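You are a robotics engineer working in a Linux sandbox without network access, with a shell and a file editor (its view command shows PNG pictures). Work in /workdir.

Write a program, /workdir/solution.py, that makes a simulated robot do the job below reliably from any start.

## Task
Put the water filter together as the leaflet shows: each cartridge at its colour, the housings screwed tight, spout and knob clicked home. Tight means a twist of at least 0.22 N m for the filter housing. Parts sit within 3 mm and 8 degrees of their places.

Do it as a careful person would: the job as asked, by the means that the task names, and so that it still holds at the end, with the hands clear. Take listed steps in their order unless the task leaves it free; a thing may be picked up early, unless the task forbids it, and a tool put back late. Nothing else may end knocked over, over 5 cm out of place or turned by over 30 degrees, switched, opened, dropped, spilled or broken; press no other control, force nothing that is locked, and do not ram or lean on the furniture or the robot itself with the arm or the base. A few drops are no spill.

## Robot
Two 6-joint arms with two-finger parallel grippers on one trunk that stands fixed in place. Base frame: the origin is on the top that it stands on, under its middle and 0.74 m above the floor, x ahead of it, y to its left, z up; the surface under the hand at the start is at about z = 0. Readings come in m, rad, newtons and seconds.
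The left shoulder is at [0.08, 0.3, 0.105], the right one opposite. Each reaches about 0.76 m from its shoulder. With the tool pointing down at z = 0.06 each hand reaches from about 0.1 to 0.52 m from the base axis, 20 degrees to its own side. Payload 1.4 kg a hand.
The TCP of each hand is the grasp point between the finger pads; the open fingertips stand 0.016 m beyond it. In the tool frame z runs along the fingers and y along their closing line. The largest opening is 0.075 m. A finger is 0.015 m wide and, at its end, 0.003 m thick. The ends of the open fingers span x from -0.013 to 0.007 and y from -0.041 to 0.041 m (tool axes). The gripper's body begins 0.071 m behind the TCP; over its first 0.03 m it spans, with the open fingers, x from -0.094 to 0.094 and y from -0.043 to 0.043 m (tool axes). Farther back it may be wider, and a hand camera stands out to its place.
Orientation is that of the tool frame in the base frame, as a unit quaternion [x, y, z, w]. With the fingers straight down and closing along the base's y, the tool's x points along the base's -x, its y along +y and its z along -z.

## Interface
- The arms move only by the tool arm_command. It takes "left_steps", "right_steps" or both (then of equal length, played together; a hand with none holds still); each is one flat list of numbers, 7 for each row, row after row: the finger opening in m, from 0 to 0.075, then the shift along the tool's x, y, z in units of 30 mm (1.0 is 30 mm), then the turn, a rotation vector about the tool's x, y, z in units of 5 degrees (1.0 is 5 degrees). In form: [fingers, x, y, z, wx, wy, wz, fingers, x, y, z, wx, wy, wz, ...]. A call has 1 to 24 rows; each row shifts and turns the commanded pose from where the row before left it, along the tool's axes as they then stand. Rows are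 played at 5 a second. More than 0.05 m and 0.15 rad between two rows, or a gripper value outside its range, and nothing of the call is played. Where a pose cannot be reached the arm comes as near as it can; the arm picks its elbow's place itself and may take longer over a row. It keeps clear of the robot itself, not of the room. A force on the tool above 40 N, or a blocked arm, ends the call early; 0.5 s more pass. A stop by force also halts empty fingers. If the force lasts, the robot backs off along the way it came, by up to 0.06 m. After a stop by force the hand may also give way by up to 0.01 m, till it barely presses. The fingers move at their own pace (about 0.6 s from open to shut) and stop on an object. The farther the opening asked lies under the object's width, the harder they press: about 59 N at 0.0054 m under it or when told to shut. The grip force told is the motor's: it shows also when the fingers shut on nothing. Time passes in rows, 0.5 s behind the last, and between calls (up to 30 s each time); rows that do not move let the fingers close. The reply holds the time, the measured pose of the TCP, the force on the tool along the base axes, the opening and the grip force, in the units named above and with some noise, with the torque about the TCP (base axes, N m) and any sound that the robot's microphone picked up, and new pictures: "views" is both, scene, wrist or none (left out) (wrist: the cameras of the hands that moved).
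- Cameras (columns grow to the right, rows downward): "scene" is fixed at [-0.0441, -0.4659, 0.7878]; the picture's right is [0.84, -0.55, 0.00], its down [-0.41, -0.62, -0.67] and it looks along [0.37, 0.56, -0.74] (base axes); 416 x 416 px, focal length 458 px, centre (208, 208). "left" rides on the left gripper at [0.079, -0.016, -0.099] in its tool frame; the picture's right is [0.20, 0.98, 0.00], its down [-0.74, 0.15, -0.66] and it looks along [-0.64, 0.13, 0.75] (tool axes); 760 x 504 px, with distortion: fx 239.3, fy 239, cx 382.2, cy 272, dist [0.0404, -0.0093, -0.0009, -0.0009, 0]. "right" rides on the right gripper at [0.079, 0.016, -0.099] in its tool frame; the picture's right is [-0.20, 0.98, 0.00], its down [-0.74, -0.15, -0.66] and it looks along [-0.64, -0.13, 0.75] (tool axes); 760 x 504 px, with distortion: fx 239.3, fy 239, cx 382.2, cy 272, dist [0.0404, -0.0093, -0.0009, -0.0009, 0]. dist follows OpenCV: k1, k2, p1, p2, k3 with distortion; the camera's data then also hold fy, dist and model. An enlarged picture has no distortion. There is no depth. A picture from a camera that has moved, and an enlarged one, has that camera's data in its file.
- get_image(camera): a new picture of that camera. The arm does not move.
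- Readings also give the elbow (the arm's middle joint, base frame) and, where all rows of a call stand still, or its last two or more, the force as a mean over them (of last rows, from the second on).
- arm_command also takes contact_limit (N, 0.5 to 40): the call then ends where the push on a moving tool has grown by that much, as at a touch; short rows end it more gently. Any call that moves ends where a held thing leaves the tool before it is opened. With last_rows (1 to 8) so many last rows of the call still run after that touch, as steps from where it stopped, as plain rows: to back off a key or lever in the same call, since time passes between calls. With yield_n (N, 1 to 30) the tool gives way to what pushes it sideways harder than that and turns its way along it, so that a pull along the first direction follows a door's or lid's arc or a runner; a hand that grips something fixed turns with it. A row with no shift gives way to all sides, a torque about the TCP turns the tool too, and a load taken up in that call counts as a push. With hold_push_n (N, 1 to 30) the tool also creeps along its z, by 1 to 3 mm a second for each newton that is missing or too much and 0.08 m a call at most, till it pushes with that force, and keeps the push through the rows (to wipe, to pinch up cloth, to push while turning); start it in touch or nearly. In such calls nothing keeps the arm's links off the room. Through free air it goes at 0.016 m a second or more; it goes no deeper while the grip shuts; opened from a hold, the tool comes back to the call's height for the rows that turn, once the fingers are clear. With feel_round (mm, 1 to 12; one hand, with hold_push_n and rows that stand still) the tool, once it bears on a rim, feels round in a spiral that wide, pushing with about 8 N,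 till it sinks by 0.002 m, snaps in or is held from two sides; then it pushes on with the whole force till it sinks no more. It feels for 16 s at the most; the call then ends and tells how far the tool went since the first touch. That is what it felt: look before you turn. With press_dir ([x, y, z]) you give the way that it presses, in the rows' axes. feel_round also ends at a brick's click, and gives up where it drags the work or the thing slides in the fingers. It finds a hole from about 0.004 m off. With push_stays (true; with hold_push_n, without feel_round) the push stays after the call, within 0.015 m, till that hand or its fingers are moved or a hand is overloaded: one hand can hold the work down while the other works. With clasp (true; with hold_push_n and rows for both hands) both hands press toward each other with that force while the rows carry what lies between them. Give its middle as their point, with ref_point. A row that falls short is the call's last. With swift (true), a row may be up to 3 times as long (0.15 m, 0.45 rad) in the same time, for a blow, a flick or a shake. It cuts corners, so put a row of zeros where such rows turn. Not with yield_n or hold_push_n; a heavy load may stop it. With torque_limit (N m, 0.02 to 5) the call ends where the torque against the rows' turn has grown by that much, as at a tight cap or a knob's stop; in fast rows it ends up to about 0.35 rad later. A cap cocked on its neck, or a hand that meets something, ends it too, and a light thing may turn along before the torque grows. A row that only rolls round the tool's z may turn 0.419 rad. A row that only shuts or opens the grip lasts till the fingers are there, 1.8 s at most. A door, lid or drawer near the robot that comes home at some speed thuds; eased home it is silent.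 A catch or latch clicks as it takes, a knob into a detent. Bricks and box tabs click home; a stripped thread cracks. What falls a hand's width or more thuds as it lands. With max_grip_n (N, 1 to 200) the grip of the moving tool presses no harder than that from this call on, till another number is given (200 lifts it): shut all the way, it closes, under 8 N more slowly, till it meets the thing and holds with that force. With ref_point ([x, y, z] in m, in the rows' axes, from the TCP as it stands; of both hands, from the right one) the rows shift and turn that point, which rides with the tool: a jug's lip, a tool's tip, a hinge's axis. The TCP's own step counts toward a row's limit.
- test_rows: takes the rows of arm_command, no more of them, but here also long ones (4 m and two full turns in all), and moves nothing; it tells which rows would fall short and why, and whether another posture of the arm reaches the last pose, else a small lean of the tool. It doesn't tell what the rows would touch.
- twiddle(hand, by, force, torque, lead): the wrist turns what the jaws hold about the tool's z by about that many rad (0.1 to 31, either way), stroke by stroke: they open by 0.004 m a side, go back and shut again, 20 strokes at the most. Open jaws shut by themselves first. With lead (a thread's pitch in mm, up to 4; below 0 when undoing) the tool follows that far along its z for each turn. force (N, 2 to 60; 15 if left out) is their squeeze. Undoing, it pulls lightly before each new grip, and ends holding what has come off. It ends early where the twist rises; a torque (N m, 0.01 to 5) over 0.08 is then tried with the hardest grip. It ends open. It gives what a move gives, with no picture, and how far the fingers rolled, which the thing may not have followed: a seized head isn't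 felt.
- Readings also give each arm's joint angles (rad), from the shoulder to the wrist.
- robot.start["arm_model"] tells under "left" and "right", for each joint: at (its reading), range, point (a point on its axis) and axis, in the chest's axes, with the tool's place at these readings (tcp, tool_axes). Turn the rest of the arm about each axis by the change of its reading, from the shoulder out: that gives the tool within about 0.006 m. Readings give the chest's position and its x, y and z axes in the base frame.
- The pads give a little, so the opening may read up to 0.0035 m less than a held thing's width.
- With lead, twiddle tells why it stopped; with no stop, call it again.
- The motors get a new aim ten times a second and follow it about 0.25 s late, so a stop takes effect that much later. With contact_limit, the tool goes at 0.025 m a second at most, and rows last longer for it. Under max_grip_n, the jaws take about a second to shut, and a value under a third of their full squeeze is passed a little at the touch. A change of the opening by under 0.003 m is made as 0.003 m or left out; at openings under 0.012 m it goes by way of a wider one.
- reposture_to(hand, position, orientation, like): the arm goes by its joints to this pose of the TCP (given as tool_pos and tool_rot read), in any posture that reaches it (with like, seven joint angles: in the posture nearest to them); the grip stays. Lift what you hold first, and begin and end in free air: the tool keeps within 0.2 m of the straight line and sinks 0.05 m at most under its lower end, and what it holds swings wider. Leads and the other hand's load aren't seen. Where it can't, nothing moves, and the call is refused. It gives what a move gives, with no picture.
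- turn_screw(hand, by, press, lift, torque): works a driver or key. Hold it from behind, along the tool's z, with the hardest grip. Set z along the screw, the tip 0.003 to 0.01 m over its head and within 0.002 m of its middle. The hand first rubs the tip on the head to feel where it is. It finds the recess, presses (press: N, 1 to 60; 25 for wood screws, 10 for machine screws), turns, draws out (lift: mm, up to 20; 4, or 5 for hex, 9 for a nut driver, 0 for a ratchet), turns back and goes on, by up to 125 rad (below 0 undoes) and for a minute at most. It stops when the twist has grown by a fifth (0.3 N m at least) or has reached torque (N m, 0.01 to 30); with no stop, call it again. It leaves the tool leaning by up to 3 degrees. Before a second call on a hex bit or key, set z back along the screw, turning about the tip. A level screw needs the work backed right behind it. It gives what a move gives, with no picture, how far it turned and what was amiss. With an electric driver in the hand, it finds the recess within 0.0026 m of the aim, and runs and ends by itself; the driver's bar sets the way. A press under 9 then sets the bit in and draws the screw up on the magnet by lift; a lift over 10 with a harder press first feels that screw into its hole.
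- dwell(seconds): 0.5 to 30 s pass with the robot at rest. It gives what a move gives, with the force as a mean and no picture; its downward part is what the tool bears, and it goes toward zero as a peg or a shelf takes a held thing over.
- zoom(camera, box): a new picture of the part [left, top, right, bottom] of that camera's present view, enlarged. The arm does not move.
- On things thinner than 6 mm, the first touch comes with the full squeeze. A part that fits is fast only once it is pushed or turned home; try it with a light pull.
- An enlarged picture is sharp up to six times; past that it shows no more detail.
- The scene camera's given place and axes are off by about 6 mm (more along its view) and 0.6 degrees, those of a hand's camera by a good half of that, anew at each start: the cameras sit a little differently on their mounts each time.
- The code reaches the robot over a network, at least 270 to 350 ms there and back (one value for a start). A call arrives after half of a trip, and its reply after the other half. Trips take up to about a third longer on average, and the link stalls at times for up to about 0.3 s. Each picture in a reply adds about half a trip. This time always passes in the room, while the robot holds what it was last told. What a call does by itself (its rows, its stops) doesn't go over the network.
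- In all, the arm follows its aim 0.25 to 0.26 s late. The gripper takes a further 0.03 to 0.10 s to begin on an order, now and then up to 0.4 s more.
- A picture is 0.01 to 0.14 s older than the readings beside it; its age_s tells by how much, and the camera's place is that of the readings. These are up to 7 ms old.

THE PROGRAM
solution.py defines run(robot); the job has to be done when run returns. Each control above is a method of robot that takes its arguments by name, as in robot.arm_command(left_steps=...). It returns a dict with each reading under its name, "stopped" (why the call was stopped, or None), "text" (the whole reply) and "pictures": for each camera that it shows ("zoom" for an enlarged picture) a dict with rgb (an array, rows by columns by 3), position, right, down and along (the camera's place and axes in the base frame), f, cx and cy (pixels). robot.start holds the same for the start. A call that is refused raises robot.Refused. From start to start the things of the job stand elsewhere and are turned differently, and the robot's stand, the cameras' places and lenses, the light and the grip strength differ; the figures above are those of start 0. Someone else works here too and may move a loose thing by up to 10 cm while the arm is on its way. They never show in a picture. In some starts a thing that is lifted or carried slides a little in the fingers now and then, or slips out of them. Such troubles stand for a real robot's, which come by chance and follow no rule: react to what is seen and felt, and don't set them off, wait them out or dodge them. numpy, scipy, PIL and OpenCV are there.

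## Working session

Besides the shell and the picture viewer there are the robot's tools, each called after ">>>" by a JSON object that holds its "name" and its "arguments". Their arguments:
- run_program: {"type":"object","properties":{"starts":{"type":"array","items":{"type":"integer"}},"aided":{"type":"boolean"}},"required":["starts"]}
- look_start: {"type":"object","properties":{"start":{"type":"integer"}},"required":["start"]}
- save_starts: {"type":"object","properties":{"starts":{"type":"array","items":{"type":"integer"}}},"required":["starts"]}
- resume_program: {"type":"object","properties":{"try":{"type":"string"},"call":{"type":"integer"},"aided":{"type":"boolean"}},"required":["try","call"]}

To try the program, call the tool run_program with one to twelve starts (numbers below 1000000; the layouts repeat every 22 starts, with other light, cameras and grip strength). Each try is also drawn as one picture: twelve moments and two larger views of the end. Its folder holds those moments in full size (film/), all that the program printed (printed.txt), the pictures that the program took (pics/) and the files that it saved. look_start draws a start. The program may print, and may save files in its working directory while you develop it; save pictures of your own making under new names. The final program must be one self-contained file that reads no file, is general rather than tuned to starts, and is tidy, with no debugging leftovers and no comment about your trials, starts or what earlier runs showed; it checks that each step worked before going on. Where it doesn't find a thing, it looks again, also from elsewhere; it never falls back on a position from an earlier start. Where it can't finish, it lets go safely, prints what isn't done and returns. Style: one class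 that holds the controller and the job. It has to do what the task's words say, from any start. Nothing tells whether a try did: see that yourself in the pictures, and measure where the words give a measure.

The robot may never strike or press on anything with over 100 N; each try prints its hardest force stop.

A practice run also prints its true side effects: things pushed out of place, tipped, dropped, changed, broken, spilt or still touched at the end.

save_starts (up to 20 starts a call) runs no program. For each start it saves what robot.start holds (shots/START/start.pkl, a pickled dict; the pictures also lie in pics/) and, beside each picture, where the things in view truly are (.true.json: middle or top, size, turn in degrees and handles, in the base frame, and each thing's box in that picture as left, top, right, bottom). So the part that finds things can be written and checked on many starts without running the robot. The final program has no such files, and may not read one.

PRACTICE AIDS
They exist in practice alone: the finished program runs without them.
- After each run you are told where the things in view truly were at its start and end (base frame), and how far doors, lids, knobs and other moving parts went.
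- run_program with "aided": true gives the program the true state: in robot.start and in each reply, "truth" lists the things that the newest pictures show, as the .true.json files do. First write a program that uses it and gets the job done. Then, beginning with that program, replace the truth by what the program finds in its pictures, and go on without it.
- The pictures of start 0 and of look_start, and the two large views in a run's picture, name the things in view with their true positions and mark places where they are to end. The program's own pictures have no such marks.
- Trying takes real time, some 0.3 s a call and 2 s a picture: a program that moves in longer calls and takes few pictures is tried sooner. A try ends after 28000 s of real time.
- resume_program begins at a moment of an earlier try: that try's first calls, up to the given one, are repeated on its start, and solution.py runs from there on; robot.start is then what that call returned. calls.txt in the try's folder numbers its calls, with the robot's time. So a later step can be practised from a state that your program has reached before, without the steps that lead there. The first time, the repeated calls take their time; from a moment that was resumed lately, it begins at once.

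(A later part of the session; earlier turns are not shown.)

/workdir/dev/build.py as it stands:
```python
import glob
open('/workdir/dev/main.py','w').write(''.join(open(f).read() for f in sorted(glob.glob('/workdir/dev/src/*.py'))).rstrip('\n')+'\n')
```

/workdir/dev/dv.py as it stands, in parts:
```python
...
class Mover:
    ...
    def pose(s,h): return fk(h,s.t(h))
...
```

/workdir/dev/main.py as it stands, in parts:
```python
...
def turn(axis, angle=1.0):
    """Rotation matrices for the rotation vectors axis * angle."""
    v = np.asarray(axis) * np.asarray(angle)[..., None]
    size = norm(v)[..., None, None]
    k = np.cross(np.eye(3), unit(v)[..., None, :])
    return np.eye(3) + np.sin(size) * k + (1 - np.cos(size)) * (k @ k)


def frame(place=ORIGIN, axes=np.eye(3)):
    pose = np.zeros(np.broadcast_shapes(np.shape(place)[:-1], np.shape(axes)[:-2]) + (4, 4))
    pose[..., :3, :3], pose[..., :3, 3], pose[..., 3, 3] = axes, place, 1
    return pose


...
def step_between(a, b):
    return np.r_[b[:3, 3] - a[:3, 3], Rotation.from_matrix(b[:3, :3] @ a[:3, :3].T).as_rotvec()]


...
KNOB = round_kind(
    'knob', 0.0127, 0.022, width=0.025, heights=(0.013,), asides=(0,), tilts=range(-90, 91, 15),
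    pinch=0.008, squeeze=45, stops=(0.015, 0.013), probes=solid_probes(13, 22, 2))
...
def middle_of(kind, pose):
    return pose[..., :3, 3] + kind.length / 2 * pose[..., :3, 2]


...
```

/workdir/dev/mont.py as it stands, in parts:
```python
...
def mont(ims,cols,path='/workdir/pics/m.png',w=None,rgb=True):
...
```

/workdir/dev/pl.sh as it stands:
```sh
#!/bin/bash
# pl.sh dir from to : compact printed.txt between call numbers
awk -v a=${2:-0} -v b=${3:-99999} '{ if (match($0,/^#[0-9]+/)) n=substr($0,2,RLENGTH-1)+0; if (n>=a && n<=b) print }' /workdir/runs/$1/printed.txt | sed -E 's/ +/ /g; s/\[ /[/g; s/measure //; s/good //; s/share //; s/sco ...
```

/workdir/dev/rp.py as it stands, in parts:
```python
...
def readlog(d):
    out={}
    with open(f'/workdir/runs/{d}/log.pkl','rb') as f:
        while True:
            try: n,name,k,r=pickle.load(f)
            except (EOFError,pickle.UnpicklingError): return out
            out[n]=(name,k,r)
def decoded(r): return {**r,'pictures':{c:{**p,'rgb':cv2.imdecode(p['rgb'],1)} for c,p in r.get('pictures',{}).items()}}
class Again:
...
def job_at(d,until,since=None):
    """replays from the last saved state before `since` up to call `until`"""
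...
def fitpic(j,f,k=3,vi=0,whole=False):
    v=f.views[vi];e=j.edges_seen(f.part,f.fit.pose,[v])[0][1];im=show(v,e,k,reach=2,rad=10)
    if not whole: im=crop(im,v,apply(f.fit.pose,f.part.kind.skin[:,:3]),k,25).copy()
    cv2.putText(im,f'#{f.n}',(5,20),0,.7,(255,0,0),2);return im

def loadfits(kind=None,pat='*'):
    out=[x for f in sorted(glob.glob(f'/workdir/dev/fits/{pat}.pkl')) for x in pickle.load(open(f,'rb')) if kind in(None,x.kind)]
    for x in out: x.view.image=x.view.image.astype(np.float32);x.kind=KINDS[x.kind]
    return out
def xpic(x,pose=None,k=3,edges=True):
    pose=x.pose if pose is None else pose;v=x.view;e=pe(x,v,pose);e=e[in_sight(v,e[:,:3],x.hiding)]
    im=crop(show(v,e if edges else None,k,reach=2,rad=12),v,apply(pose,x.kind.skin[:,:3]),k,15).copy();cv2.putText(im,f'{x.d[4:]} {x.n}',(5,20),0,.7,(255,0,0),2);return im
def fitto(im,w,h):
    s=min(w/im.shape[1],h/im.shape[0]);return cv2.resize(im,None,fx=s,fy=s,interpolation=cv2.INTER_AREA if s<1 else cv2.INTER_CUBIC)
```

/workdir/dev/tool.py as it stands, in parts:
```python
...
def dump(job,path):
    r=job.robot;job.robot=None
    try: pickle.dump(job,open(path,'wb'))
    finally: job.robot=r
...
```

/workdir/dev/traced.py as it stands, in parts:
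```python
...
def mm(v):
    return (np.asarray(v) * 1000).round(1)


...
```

View /workdir/pics/m.png

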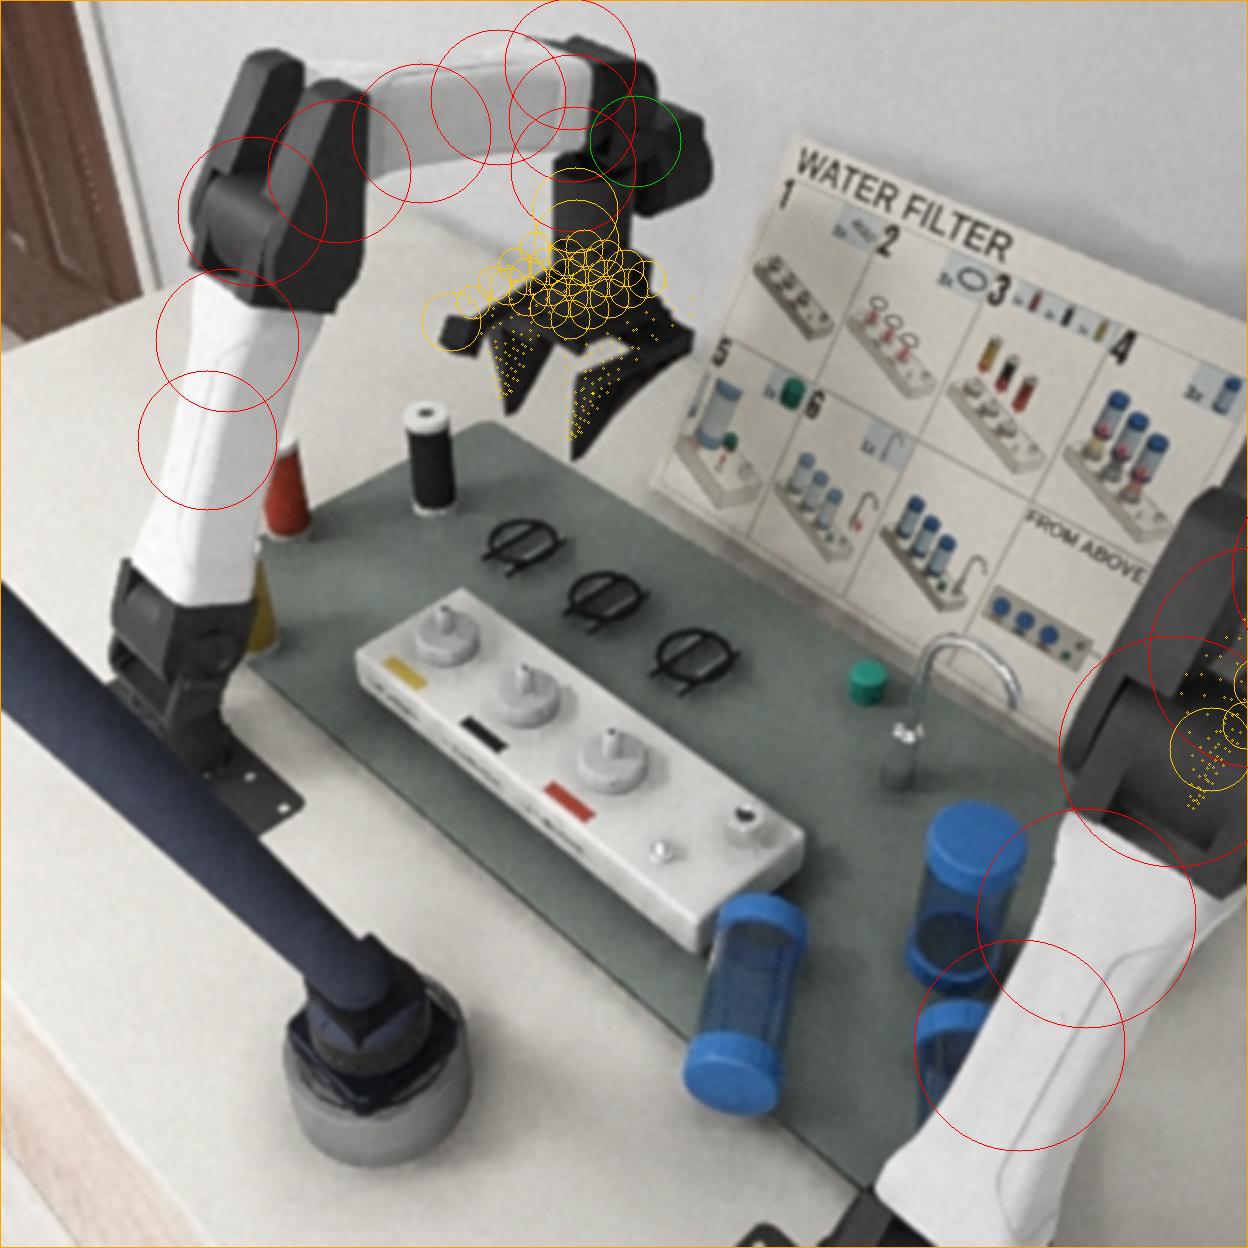

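```bash
cd /workdir/dev; cat > h4.py <<'EOF'
from rp import *
d=sys.argv[1];log=readlog(d)
def told(r,h): return frame(r[h+'_tool_pos'],Rotation.from_quat(r[h+'_tool_rot']).as_matrix())
cmd={h:told(log[0][2],h) for h in('left','right')};acc={h:[] for h in cmd};prev={h:.075 for h in cmd}
for n,(nm,k,r) in log.items():
    if nm!='arm_command' or 'refused' in r: continue
    for h in cmd:
        if h+'_steps' in k:
            rows=np.reshape(k[h+'_steps'],(-1,7))
            if prev[h]==0 and rows[0,0]>0:
                A=np.array(acc[h]);
                if len(A)>3: print(h,n,'n',len(A),'median cmd-meas',mm(np.median(A,0)))
                acc[h]=[];print('    open at',n,'cmd-meas',mm(step_between(told(r,h),cmd[h])))
            prev[h]=rows[-1,0]
            for x in rows: cmd[h]=cmd[h]@frame(x[1:4]*.03,turn(np.radians(x[4:]*5)))
            if r['stopped']: cmd[h]=told(r,h);print('   reset',n,r['stopped'][:60])
            acc[h].append(step_between(told(r,h),cmd[h]))
for h in cmd: print(h,mm(np.median(acc[h],0)),mm(acc[h][-1]))
EOF
python h4.py 031_start2 | sed -E 's/ +/ /g; s/\[ /[/g' | awk 'NR<30 || /right/'; grep -rn "forget_aim" src_old/*.py | head
```

```text
left 59 n 25 median cmd-meas [0. -0.3 -0.2 -2.4 2.1 2.2]
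 open at 59 cmd-meas [1. 0.9 -0.4 -1.5 -6.7 0.4]
left 88 n 22 median cmd-meas [0.8 -0.5 0. -4.8 -4.6 -1.8]
 open at 88 cmd-meas [1. 1. 0.6 -12.4 -5. 1.7]
left 125 n 30 median cmd-meas [0.5 -1.6 0.5 -0.6 -1.8 4.7]
 open at 125 cmd-meas [-0.7 -1. 2.3 -9.1 -6.6 -2.3]
left 154 n 23 median cmd-meas [-0.7 -1. -0.8 -3.8 -0.4 0. ]
 open at 154 cmd-meas [-0.4 -1. 0.8 -8.8 -5.7 -2.5]
left 184 n 25 median cmd-meas [-0.3 -1.1 2.1 -7.3 -4.6 -0.5]
 open at 184 cmd-meas [-0.1 -0.8 0.8 -4.3 -2.8 -3. ]
left 214 n 25 median cmd-meas [1.2 -0.8 2.7 -6.5 -7.1 1.7]
 open at 214 cmd-meas [-0.1 -0.7 1. -3.1 -1.6 -2. ]
right 240 n 31 median cmd-meas [-0.1 0.8 0.6 5.4 -3.5 -0.4]
 open at 240 cmd-meas [-0.4 1. -0.9 0. 2.3 3.6]
left 289 n 42 median cmd-meas [2.5 -1.9 5.9 -14. -15.4 3.4]
 open at 289 cmd-meas [-0.6 -0.7 -0.9 0.8 4.3 -10.2]
left 299 n 8 median cmd-meas [0.6 -0.7 1.4 -5.7 -1.3 8.6]
 open at 299 cmd-meas [-1.1 -2. -0.5 -5.4 8.2 -10. ]
left 305 n 6 median cmd-meas [-0.6 -0.7 -0.2 -4. 7.9 6.3]
 open at 305 cmd-meas [-0.3 -1.2 1.4 -7.3 0.9 -14.5]
left 310 n 5 median cmd-meas [0.4 -0.9 2. -6. -2.3 -0.7]
 open at 310 cmd-meas [-0.4 -3.3 -0. -9.9 6.9 -12.7]
left 317 n 7 median cmd-meas [0.5 -0.6 1.6 -3.9 -3.4 5.4]
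 open at 317 cmd-meas [0.2 -1.5 0.9 -2.8 3.3 -8.5]
left 321 n 4 median cmd-meas [0.6 -0.3 1. 0.1 1. -0.6]
 open at 321 cmd-meas [-0.2 -0.6 0.6 1.4 5.7 -8.7]
left 328 n 7 median cmd-meas [0.4 -0.6 2.1 -3.9 -4.9 5.1]
 open at 328 cmd-meas [-0.6 -0.7 0.3 -0.7 3.7 -8.1]
left 332 n 4 median cmd-meas [0.2 -0.1 1.1 0.5 -0.4 -0.6]
right 467 n 81 median cmd-meas [-1.2 0.8 0.1 5.2 0.8 2.1]
right 604 n 50 median cmd-meas [0.1 1. 5.9 9.2 -3.4 -3. ]
right 714 n 25 median cmd-meas [0.4 0.4 2.4 2.4 2.1 -10.1]
right 737 n 19 median cmd-meas [3.4 -7.8 -2.5 -31.5 8.2 -21.2]
right 801 n 54 median cmd-meas [0.5 -0.3 3.9 7. 9.8 -12. ]
right [0.3 -2.8 2.8 6.4 7.7 -16.6] [-1.6 -3.3 2.3 4.5 8.5 -27.5]
src_old/60_motion.py:31:            self.forget_aim(arm)
src_old/60_motion.py:43:    def forget_aim(arm):
src_old/60_motion.py:55:                self.forget_aim(arm)
```

```bash
cd /workdir/dev; cat coll1.txt coll2.txt; ./pl.sh 031_start9 195 222 | grep -v "look"; cat > h5.py <<'EOF'
from rp import *
PAL=np.array([(0,0,0),(200,200,200),(110,110,110),(40,40,40),(255,255,0),(255,0,0),(0,80,255),(0,220,160)],np.uint8)
def both(d,n,k=1):
    j=job_at(d,n+1,n-1);f=[f for f in j.fits if f.n==n][-1];v=f.views[0]
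    return [fitpic(j,f,k,whole=True),cv2.resize(PAL[v.colours],None,fx=k,fy=k,interpolation=0)]
import io,contextlib
with contextlib.redirect_stdout(io.StringIO()):
    a=sys.argv[1:];ims=sum([both(x.split(':')[0],int(x.split(':')[1])) for x in a],[])
mont(ims,2)
EOF
```

```text
 black cartridge n1 64 0.96 0.42/0.42 [-1.2 37.8 61.3] ax [-1. -0. 1000.] moved [-1.3 -0.2 -0.2] ERR [-0.3 -0.2 -0.7] tilt 0.0/0
#198 418s === step 4 black cartridge try 2
#198 418s === step 5 red cartridge try 1
#198 418s take red cartridge [10.4 457.6 17.2] ax [10. -1000. -0.] left tilt -45 at [-2.8 0. 46.4]
 red cartridge n1 41 0.85 0.79/0.92 [10.2 456.7 16.4] ax [17. -1000. 8.] moved [0. -0.9 -0.4] ERR [-0.1 -2.3 -0.2] tilt 89.5/90
#208 446s shut 34.7 33.5
 red cartridge n1 11 0.46 -0.40/0.40 UNSOUND [7.4 454.6 42.7] ax [17. -1000. 4.] moved [0.1 -0.1 -0.2] ERR [0.1 -2.4 -0.1] tilt 89.8/90
 red cartridge n1 11 0.46 -0.40/0.40 UNSOUND [7.4 457.3 42.4] ax [15. -1000. 15.] moved [-0. 2.6 0. ] ERR [0. 0.4 0.1] tilt 89.2/90
Setback: the cartridge is not seen between the fingers.
#210 448s === step 5 red cartridge try 2
 red cartridge n1 13 0.54 -0.44/0.44 UNSOUND [58.9 284.4 35.9] ax [19. -28. 999.] moved [-0.4 0.4 -0.3] ERR [0.8 1.2 0.9] tilt 1.9/178
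 red cartridge n1 12 0.48 -0.43/0.43 UNSOUND [58.9 284.5 31.3] ax [18. -25. 1000.] moved [-0.5 0.6 -4.9] ERR [0.7 1.4 -3.7] tilt 1.7/178
Setback: the cartridge is not seen between the fingers.
#213 465s === step 5 red cartridge try 3
 red cartridge n1 14 0.58 -0.42/0.42 UNSOUND [-10.9 392.2 30.9] ax [1. -13. 1000.] moved [-0.7 0.3 0. ] ERR [0.2 0.6 1.9] tilt 0.7/179
 red cartridge n1 14 0.56 -0.41/0.41 UNSOUND [-10.6 392. 27.6] ax [-8. -4. 1000.] moved [-0.7 0.5 -3.3] ERR [0.1 0.8 -1.4] tilt 0.5/179
Setback: the cartridge is not seen between the fingers.
#215 474s === step 5 red cartridge try 4
 red cartridge n1 12 0.50 -0.45/0.45 UNSOUND [57.1 285.7 38. ] ax [15. -19. 1000.] moved [-0.4 0.4 -0.1] ERR [0.8 0.8 0.9] tilt 1.4/179
 red cartridge n1 11 0.46 -0.46/0.46 UNSOUND [57.1 285.7 37.8] ax [16. -20. 1000.] moved [-0.4 0.4 -0.3] ERR [0.8 0.8 0.8] tilt 1.4/179
Setback: the cartridge is not seen between the fingers.
#217 484s === step 5 red cartridge try 5
 red cartridge n1 13 0.54 -0.32/0.36 UNSOUND [-12. 389.9 27.6] ax [-1. -4. 1000.] moved [-1. 0.6 -0.7] ERR [-0.1 -0.2 0.6] tilt 0.2/179
 red cartridge n1 12 0.50 -0.45/0.45 UNSOUND [-12.6 390.2 28.1] ax [19. -12. 1000.] moved [-0.7 0.5 -0.2] ERR [0.3 -0.4 1.1] tilt 1.3/179
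Setback: the cartridge is not seen between the fingers.
#219 493s === step 5 red cartridge try 6
 red cartridge n1 12 0.50 -0.46/0.46 UNSOUND [56.9 286.5 38.3] ax [15. -20. 1000.] moved [-0.5 0.5 -0.1] ERR [0.6 0.6 1.3] tilt 1.4/179
 red cartridge n1 14 0.56 -0.46/0.46 UNSOUND [57.4 285.9 37. ] ax [4. 0. 1000.] moved [-0.5 0.7 -1.5] ERR [0.6 0.9 -0. ] tilt 0.2/179
Setback: the cartridge is not seen between the fingers.
#221 503s === step 5 red cartridge try 7
```

```bash
cd /workdir/dev; ps aux | grep coll.py | head -3; ls -la fits; python h5.py 031_start9:210 031_start9:213 031_start2:582
```

```text
agent     5803  0.0  0.0   4320  2656 ?        S    21:12   0:00 grep coll.py
total 627112
drwxr-xr-x 2 agent agent      4096 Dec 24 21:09 .
drwxr-xr-x 6 agent agent      4096 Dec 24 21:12 ..
-rw-r--r-- 1 agent agent 125975451 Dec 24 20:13 030_start0.pkl
-rw-r--r-- 1 agent agent 147480342 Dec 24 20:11 030_start5.pkl
-rw-r--r-- 1 agent agent 368695213 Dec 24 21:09 031_start5.pklTraceback (most recent call last):
  File "/workdir/dev/h5.py", line 8, in <module>
    a=sys.argv[1:];ims=sum([both(x.split(':')[0],int(x.split(':')[1])) for x in a],[])
                            ~~~~^^^^^^^^^^^^^^^^^^^^^^^^^^^^^^^^^^^^^^
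  File "/workdir/dev/h5.py", line 4, in both
    j=job_at(d,n+1,n-1);f=[f for f in j.fits if f.n==n][-1];v=f.views[0]
                          ~~~~~~~~~~~~~~~~~~~~~~~~~~~~~^^^^
IndexError: list index out of range
```

View /workdir/pics/m.png

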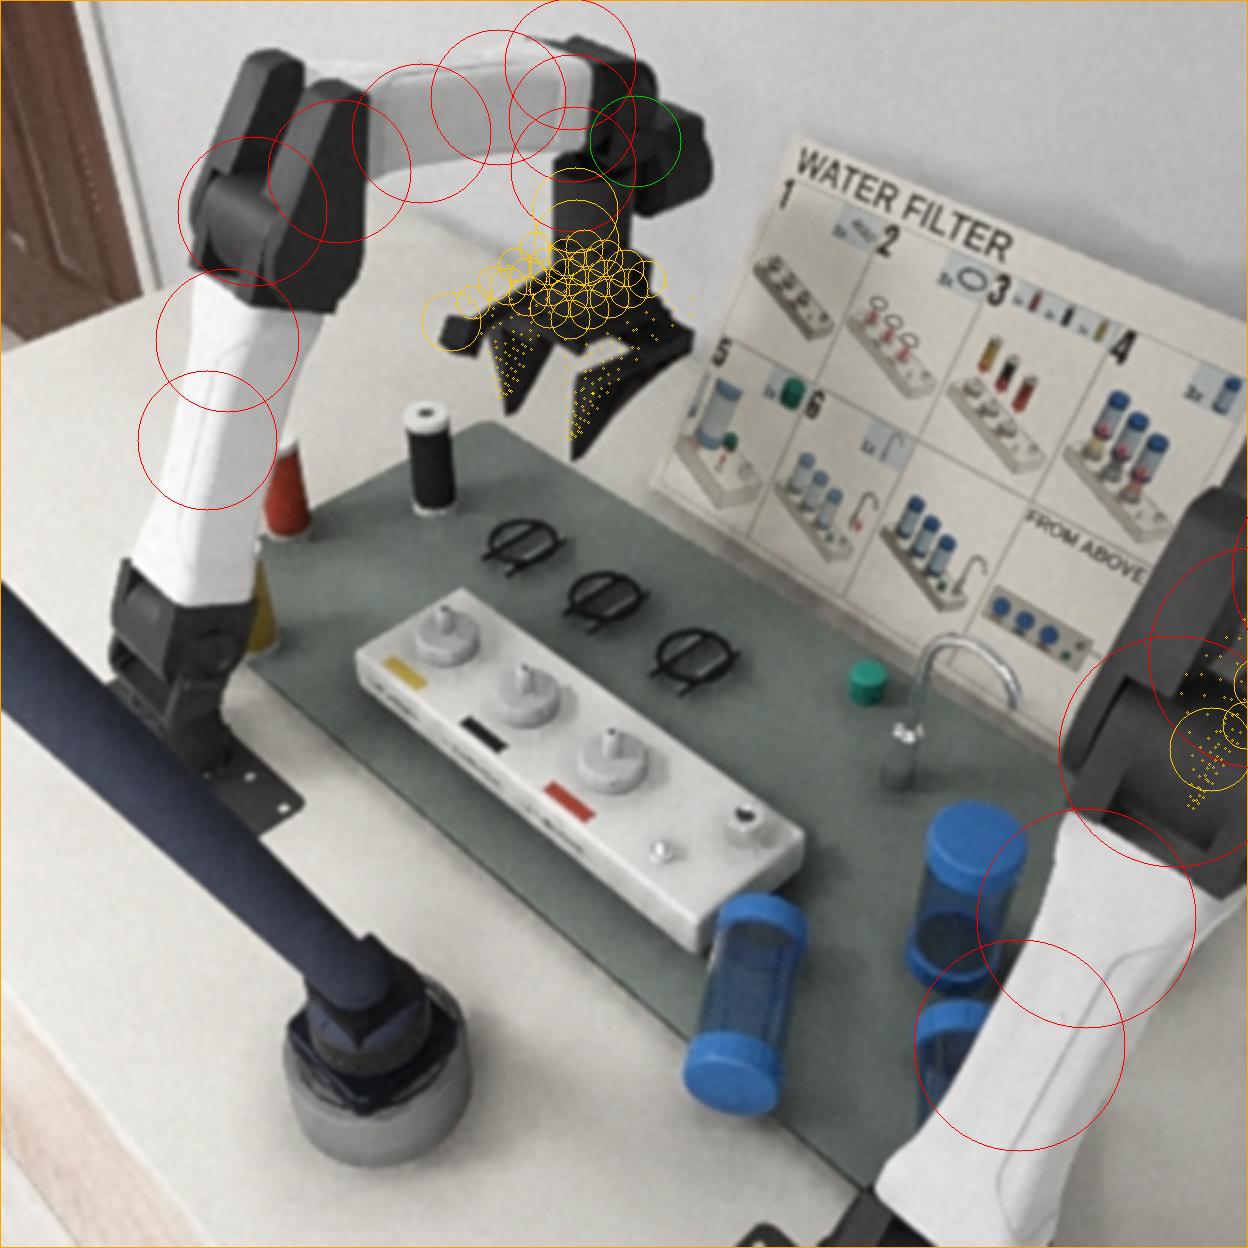

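```bash
cd /workdir/dev; pkill -f coll.py; cat > raw.py <<'EOF'
"""raw.py dir:n ... : raw pictures"""
from rp import *
ims=[];logs={}
for x in sys.argv[1:]:
    d,n=x.split(':');logs.setdefault(d,None);logs[d]=logs[d] or readlog(d);r=decoded(logs[d][int(n)][2]);im=list(r['pictures'].values())[0]['rgb'].copy();cv2.putText(im,x,(5,20),0,.7,(255,0,0),2);ims.append(im)
mont(ims,2)
EOF
python raw.py 031_start9:210 031_start9:213 031_start2:582 031_start2:718 031_start2:765 031_start2:771
```

```text
Traceback (most recent call last):
  File "/workdir/dev/raw.py", line 5, in <module>
    d,n=x.split(':');logs.setdefault(d,None);logs[d]=logs[d] or readlog(d);r=decoded(logs[d][int(n)][2]);im=list(r['pictures'].values())[0]['rgb'].copy();cv2.putText(im,x,(5,20),0,.7,(255,0,0),2);ims.append(im)
                                                                                                            ~~~~~~~~~~~~~~~~~~~~~~~~~~~~^^^
IndexError: list index out of range
```

View /workdir/pics/m.png

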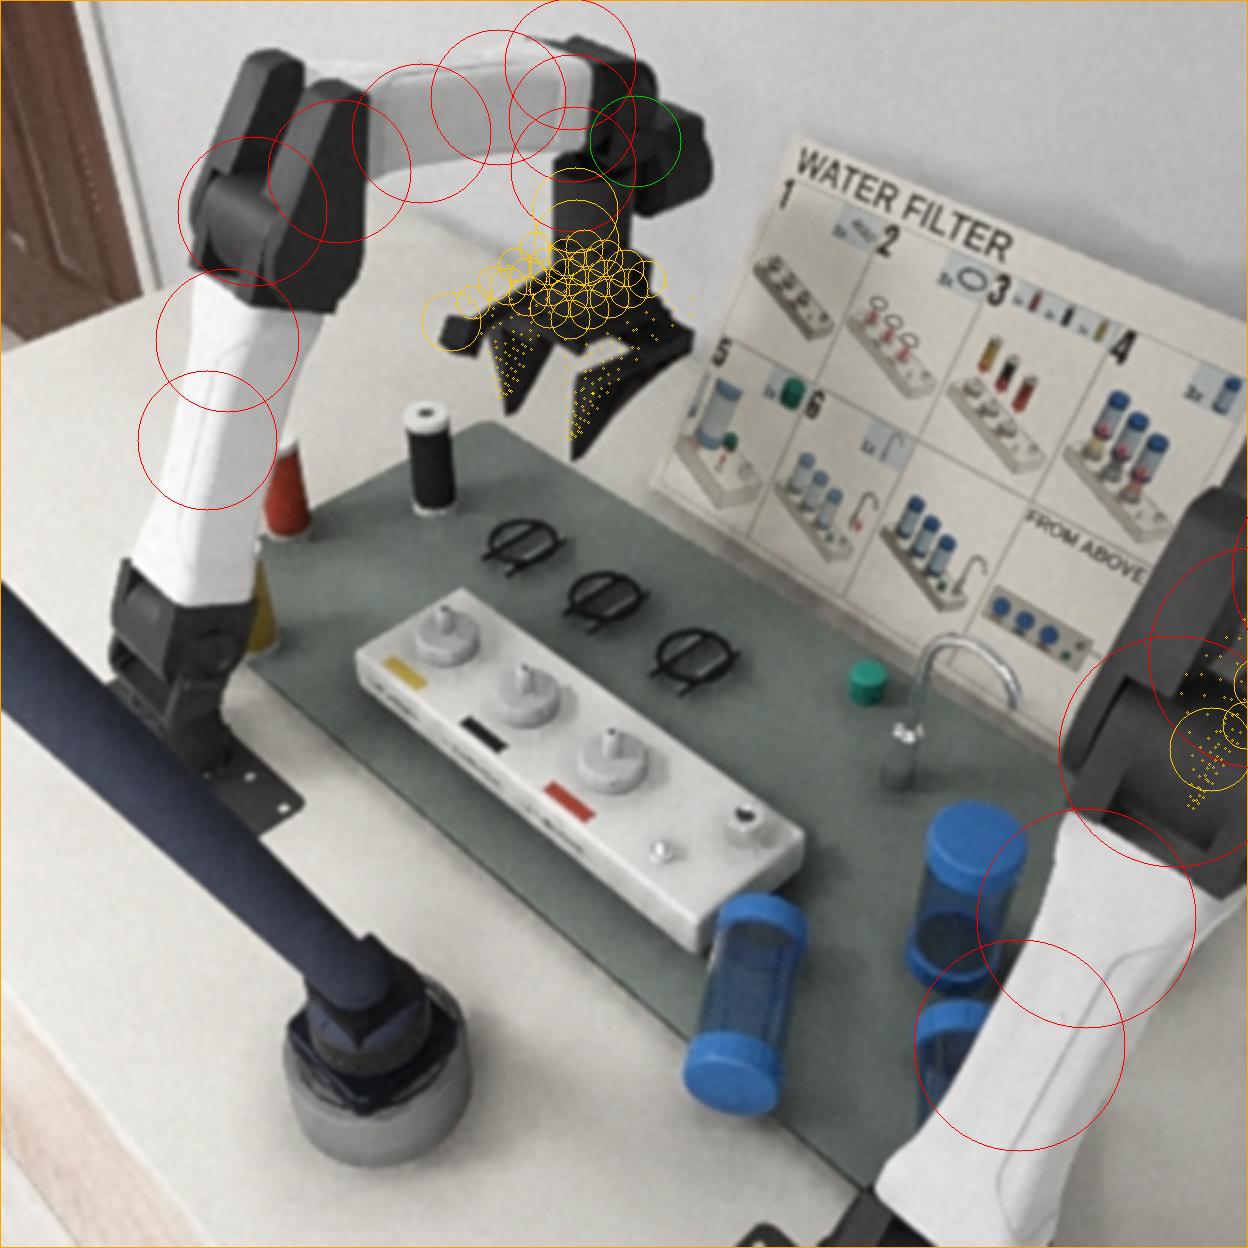

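```bash
cd /workdir/dev; cat > raw.py <<'EOF'
"""raw.py dir:n ... : raw pictures"""
from rp import *
ims=[];logs={}
for x in sys.argv[1:]:
    d,n=x.split(':');logs.setdefault(d,None);logs[d]=logs[d] or readlog(d);n=int(n)
    while not logs[d][n][2]['pictures']: n-=1
    r=decoded(logs[d][n][2]);im=list(r['pictures'].values())[0]['rgb'].copy();cv2.putText(im,f'{d}:{n}',(5,20),0,.7,(255,0,0),2);ims.append(im)
mont(ims,2)
EOF
python raw.py 031_start9:210 031_start9:213 031_start2:582 031_start2:719 031_start2:765 031_start2:771 && echo ok; ./pl.sh 031_start2 570 583
```

```text
ok
#570 1249s look right fit 121 0.94 
 blue housing n1 43 0.73 0.31/0.62 [-0.3 -44.6 158.6] ax [5. -7. 1000.] moved [0.2 0.4 0.3] ERR [1. -0. -0.4] tilt 0.5/0
#574 1256s lower 80.0 [0.4 -44.1 138.1] ax [3. 0. 1000.]
#575 1256s look right fit 128 0.93 
 blue housing n1 43 0.73 0.20/0.73 [0.6 -43.8 138.3] ax [-2. -0. 1000.] moved [0.2 0.2 0.2] ERR [0.5 -0.8 -0.7] tilt 0.1/1
#580 1265s lower 8.0 [0.3 -44.5 67.1] ax [-0. 0. 1000.]
#581 1265s look right fit 138 0.89 
 blue housing n1 39 0.66 -0.07/0.61 UNSOUND [0.2 -44. 67.5] ax [-8. -3. 1000.] moved [-0. 0.1 0.8] ERR [-0.3 -0.2 0.5] tilt 0.5/1
 blue housing n1 38 0.66 -0.06/0.61 UNSOUND [0.1 -44.1 67.8] ax [-11. -7. 1000.] moved [-0.3 -0.2 1.1] ERR [-0.5 -0.5 0.8] tilt 0.7/1
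Setback: the housing is not seen between the fingers.
#582 1271s === step 8 blue housing try 2
```

View /workdir/pics/m.png

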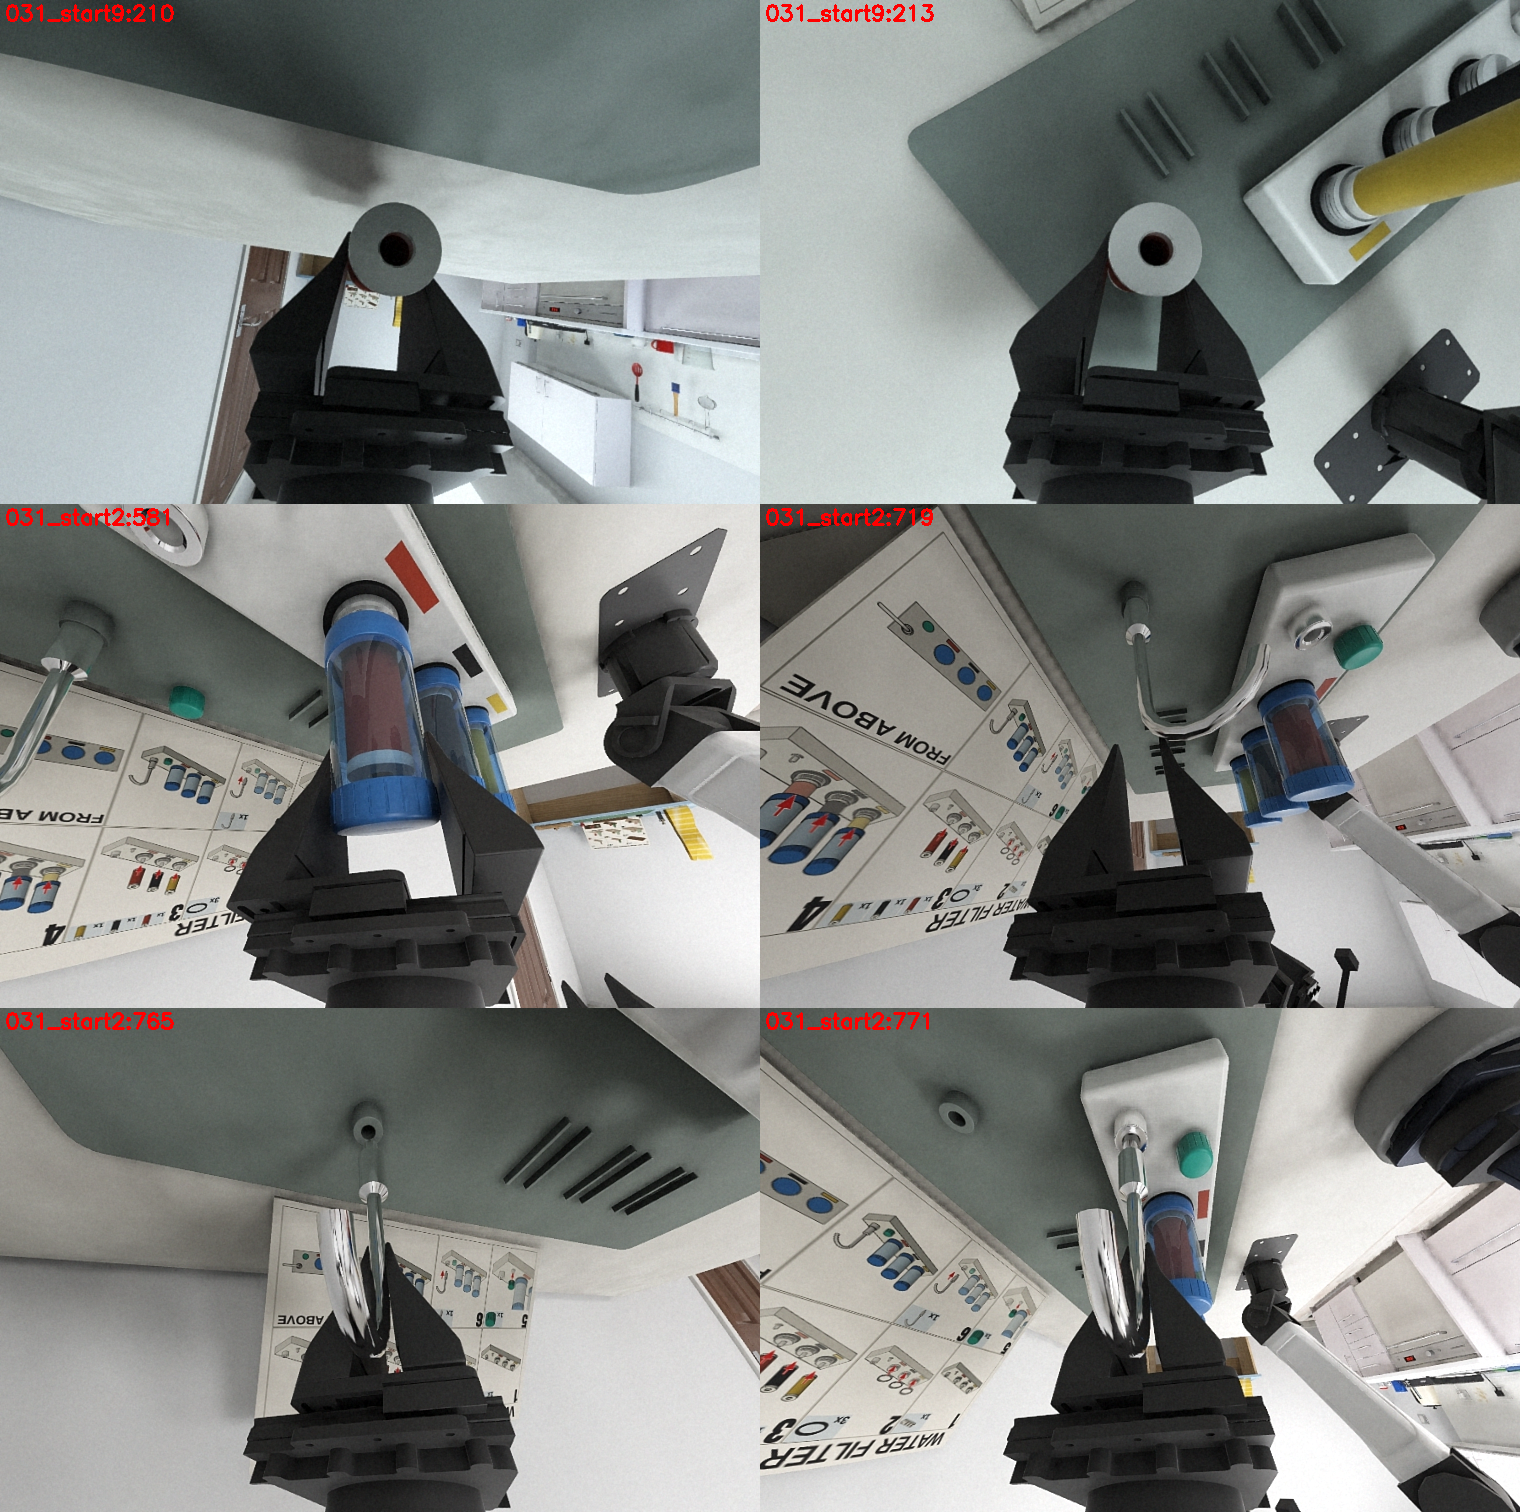

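```bash
cd /workdir/dev; cat > h6.py <<'EOF'
from rp import *
F=loadfits('knob','031_start5');print(len(F))
for x in F[:12]: print(x.n,x.held,mm(x.true),mm(middle_of(KNOB,x.pose)-x.true),x.t)
pickle.dump([Record(**{**vars(x),'kind':'knob'}) for x in F[:12]],open('fits/knob.pkl','wb'))
ims=[]
for x in [F[i] for i in (0,1,2,4,5,6)]:
    tp=frame(x.true-0.011*Z,x.pose[:3,:3]);ims.append(fitto(xpic(x,tp,6),500,500))
mont(ims,3)
EOF
python h6.py && rm fits/031_start5.pkl
```

```text
62
598 False [ 215. -127.   21.] [-3.8 -3.9 -2. ] {'name': 'flow knob', 'centre': [0.445, 0.068, 0.021], 'size': [0.026, 0.026, 0.022], 'yaw': -177.0, 'tilt': 0, 'foot_top_z': [0.01, 0.032]}
608 True [ 212. -125.   48.] [-2.4 -3.6 -1.6] {'name': 'flow knob', 'centre': [0.442, 0.07, 0.048], 'size': [0.026, 0.026, 0.022], 'yaw': -179.0, 'tilt': 0, 'foot_top_z': [0.037, 0.059]}
612 True [ -21. -114.   78.] [-3.8  2.3  7.7] {'name': 'flow knob', 'centre': [0.209, 0.081, 0.078], 'size': [0.026, 0.026, 0.022], 'yaw': 45.0, 'tilt': 2, 'foot_top_z': [0.066, 0.089]}
614 True [ -24. -117.   74.] [-1.4  1.   1.8] {'name': 'flow knob', 'centre': [0.206, 0.078, 0.074], 'size': [0.026, 0.026, 0.022], 'yaw': 45.0, 'tilt': 10, 'foot_top_z': [0.06, 0.087]}
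630 False [ -26. -114.   60.] [ 0.1 -0.4 -3.7] {'name': 'flow knob', 'centre': [0.204, 0.081, 0.06], 'size': [0.026, 0.026, 0.022], 'yaw': 44.0, 'tilt': 0, 'foot_top_z': [0.049, 0.071]}
632 False [ -26. -114.   60.] [ 0.7 -1.1 -4.1] {'name': 'flow knob', 'centre': [0.204, 0.081, 0.06], 'size': [0.026, 0.026, 0.022], 'yaw': 44.0, 'tilt': 0, 'foot_top_z': [0.049, 0.071]}
642 True [ -26. -113.   69.] [ 0.  -1.5 -5. ] {'name': 'flow knob', 'centre': [0.204, 0.083, 0.069], 'size': [0.026, 0.026, 0.022], 'yaw': 44.0, 'tilt': 2, 'foot_top_z': [0.057, 0.08]}
644 True [ -27. -113.   73.] [ 0.  -0.9 -2.8] {'name': 'flow knob', 'centre': [0.203, 0.084, 0.073], 'size': [0.026, 0.026, 0.022], 'yaw': 44.0, 'tilt': 3, 'foot_top_z': [0.062, 0.085]}
651 True [ -26. -113.   71.] [-0.8 -1.1 -3.4] {'name': 'flow knob', 'centre': [0.203, 0.083, 0.071], 'size': [0.026, 0.026, 0.022], 'yaw': 44.0, 'tilt': 2, 'foot_top_z': [0.059, 0.082]}
672 False [ -26. -114.   60.] [ 0.2 -0.8 -2.8] {'name': 'flow knob', 'centre': [0.204, 0.081, 0.06], 'size': [0.026, 0.026, 0.022], 'yaw': 45.0, 'tilt': 0, 'foot_top_z': [0.049, 0.071]}
674 False [ -26. -114.   60.] [ 0.6 -1.2 -3.9] {'name': 'flow knob', 'centre': [0.204, 0.081, 0.06], 'size': [0.026, 0.026, 0.022], 'yaw': 45.0, 'tilt': 0, 'foot_top_z': [0.049, 0.071]}
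683 True [ -26. -114.   68.] [ 0.2 -1.6 -4.6] {'name': 'flow knob', 'centre': [0.204, 0.082, 0.068], 'size': [0.026, 0.026, 0.022], 'yaw': 45.0, 'tilt': 2, 'foot_top_z': [0.057, 0.08]}
```

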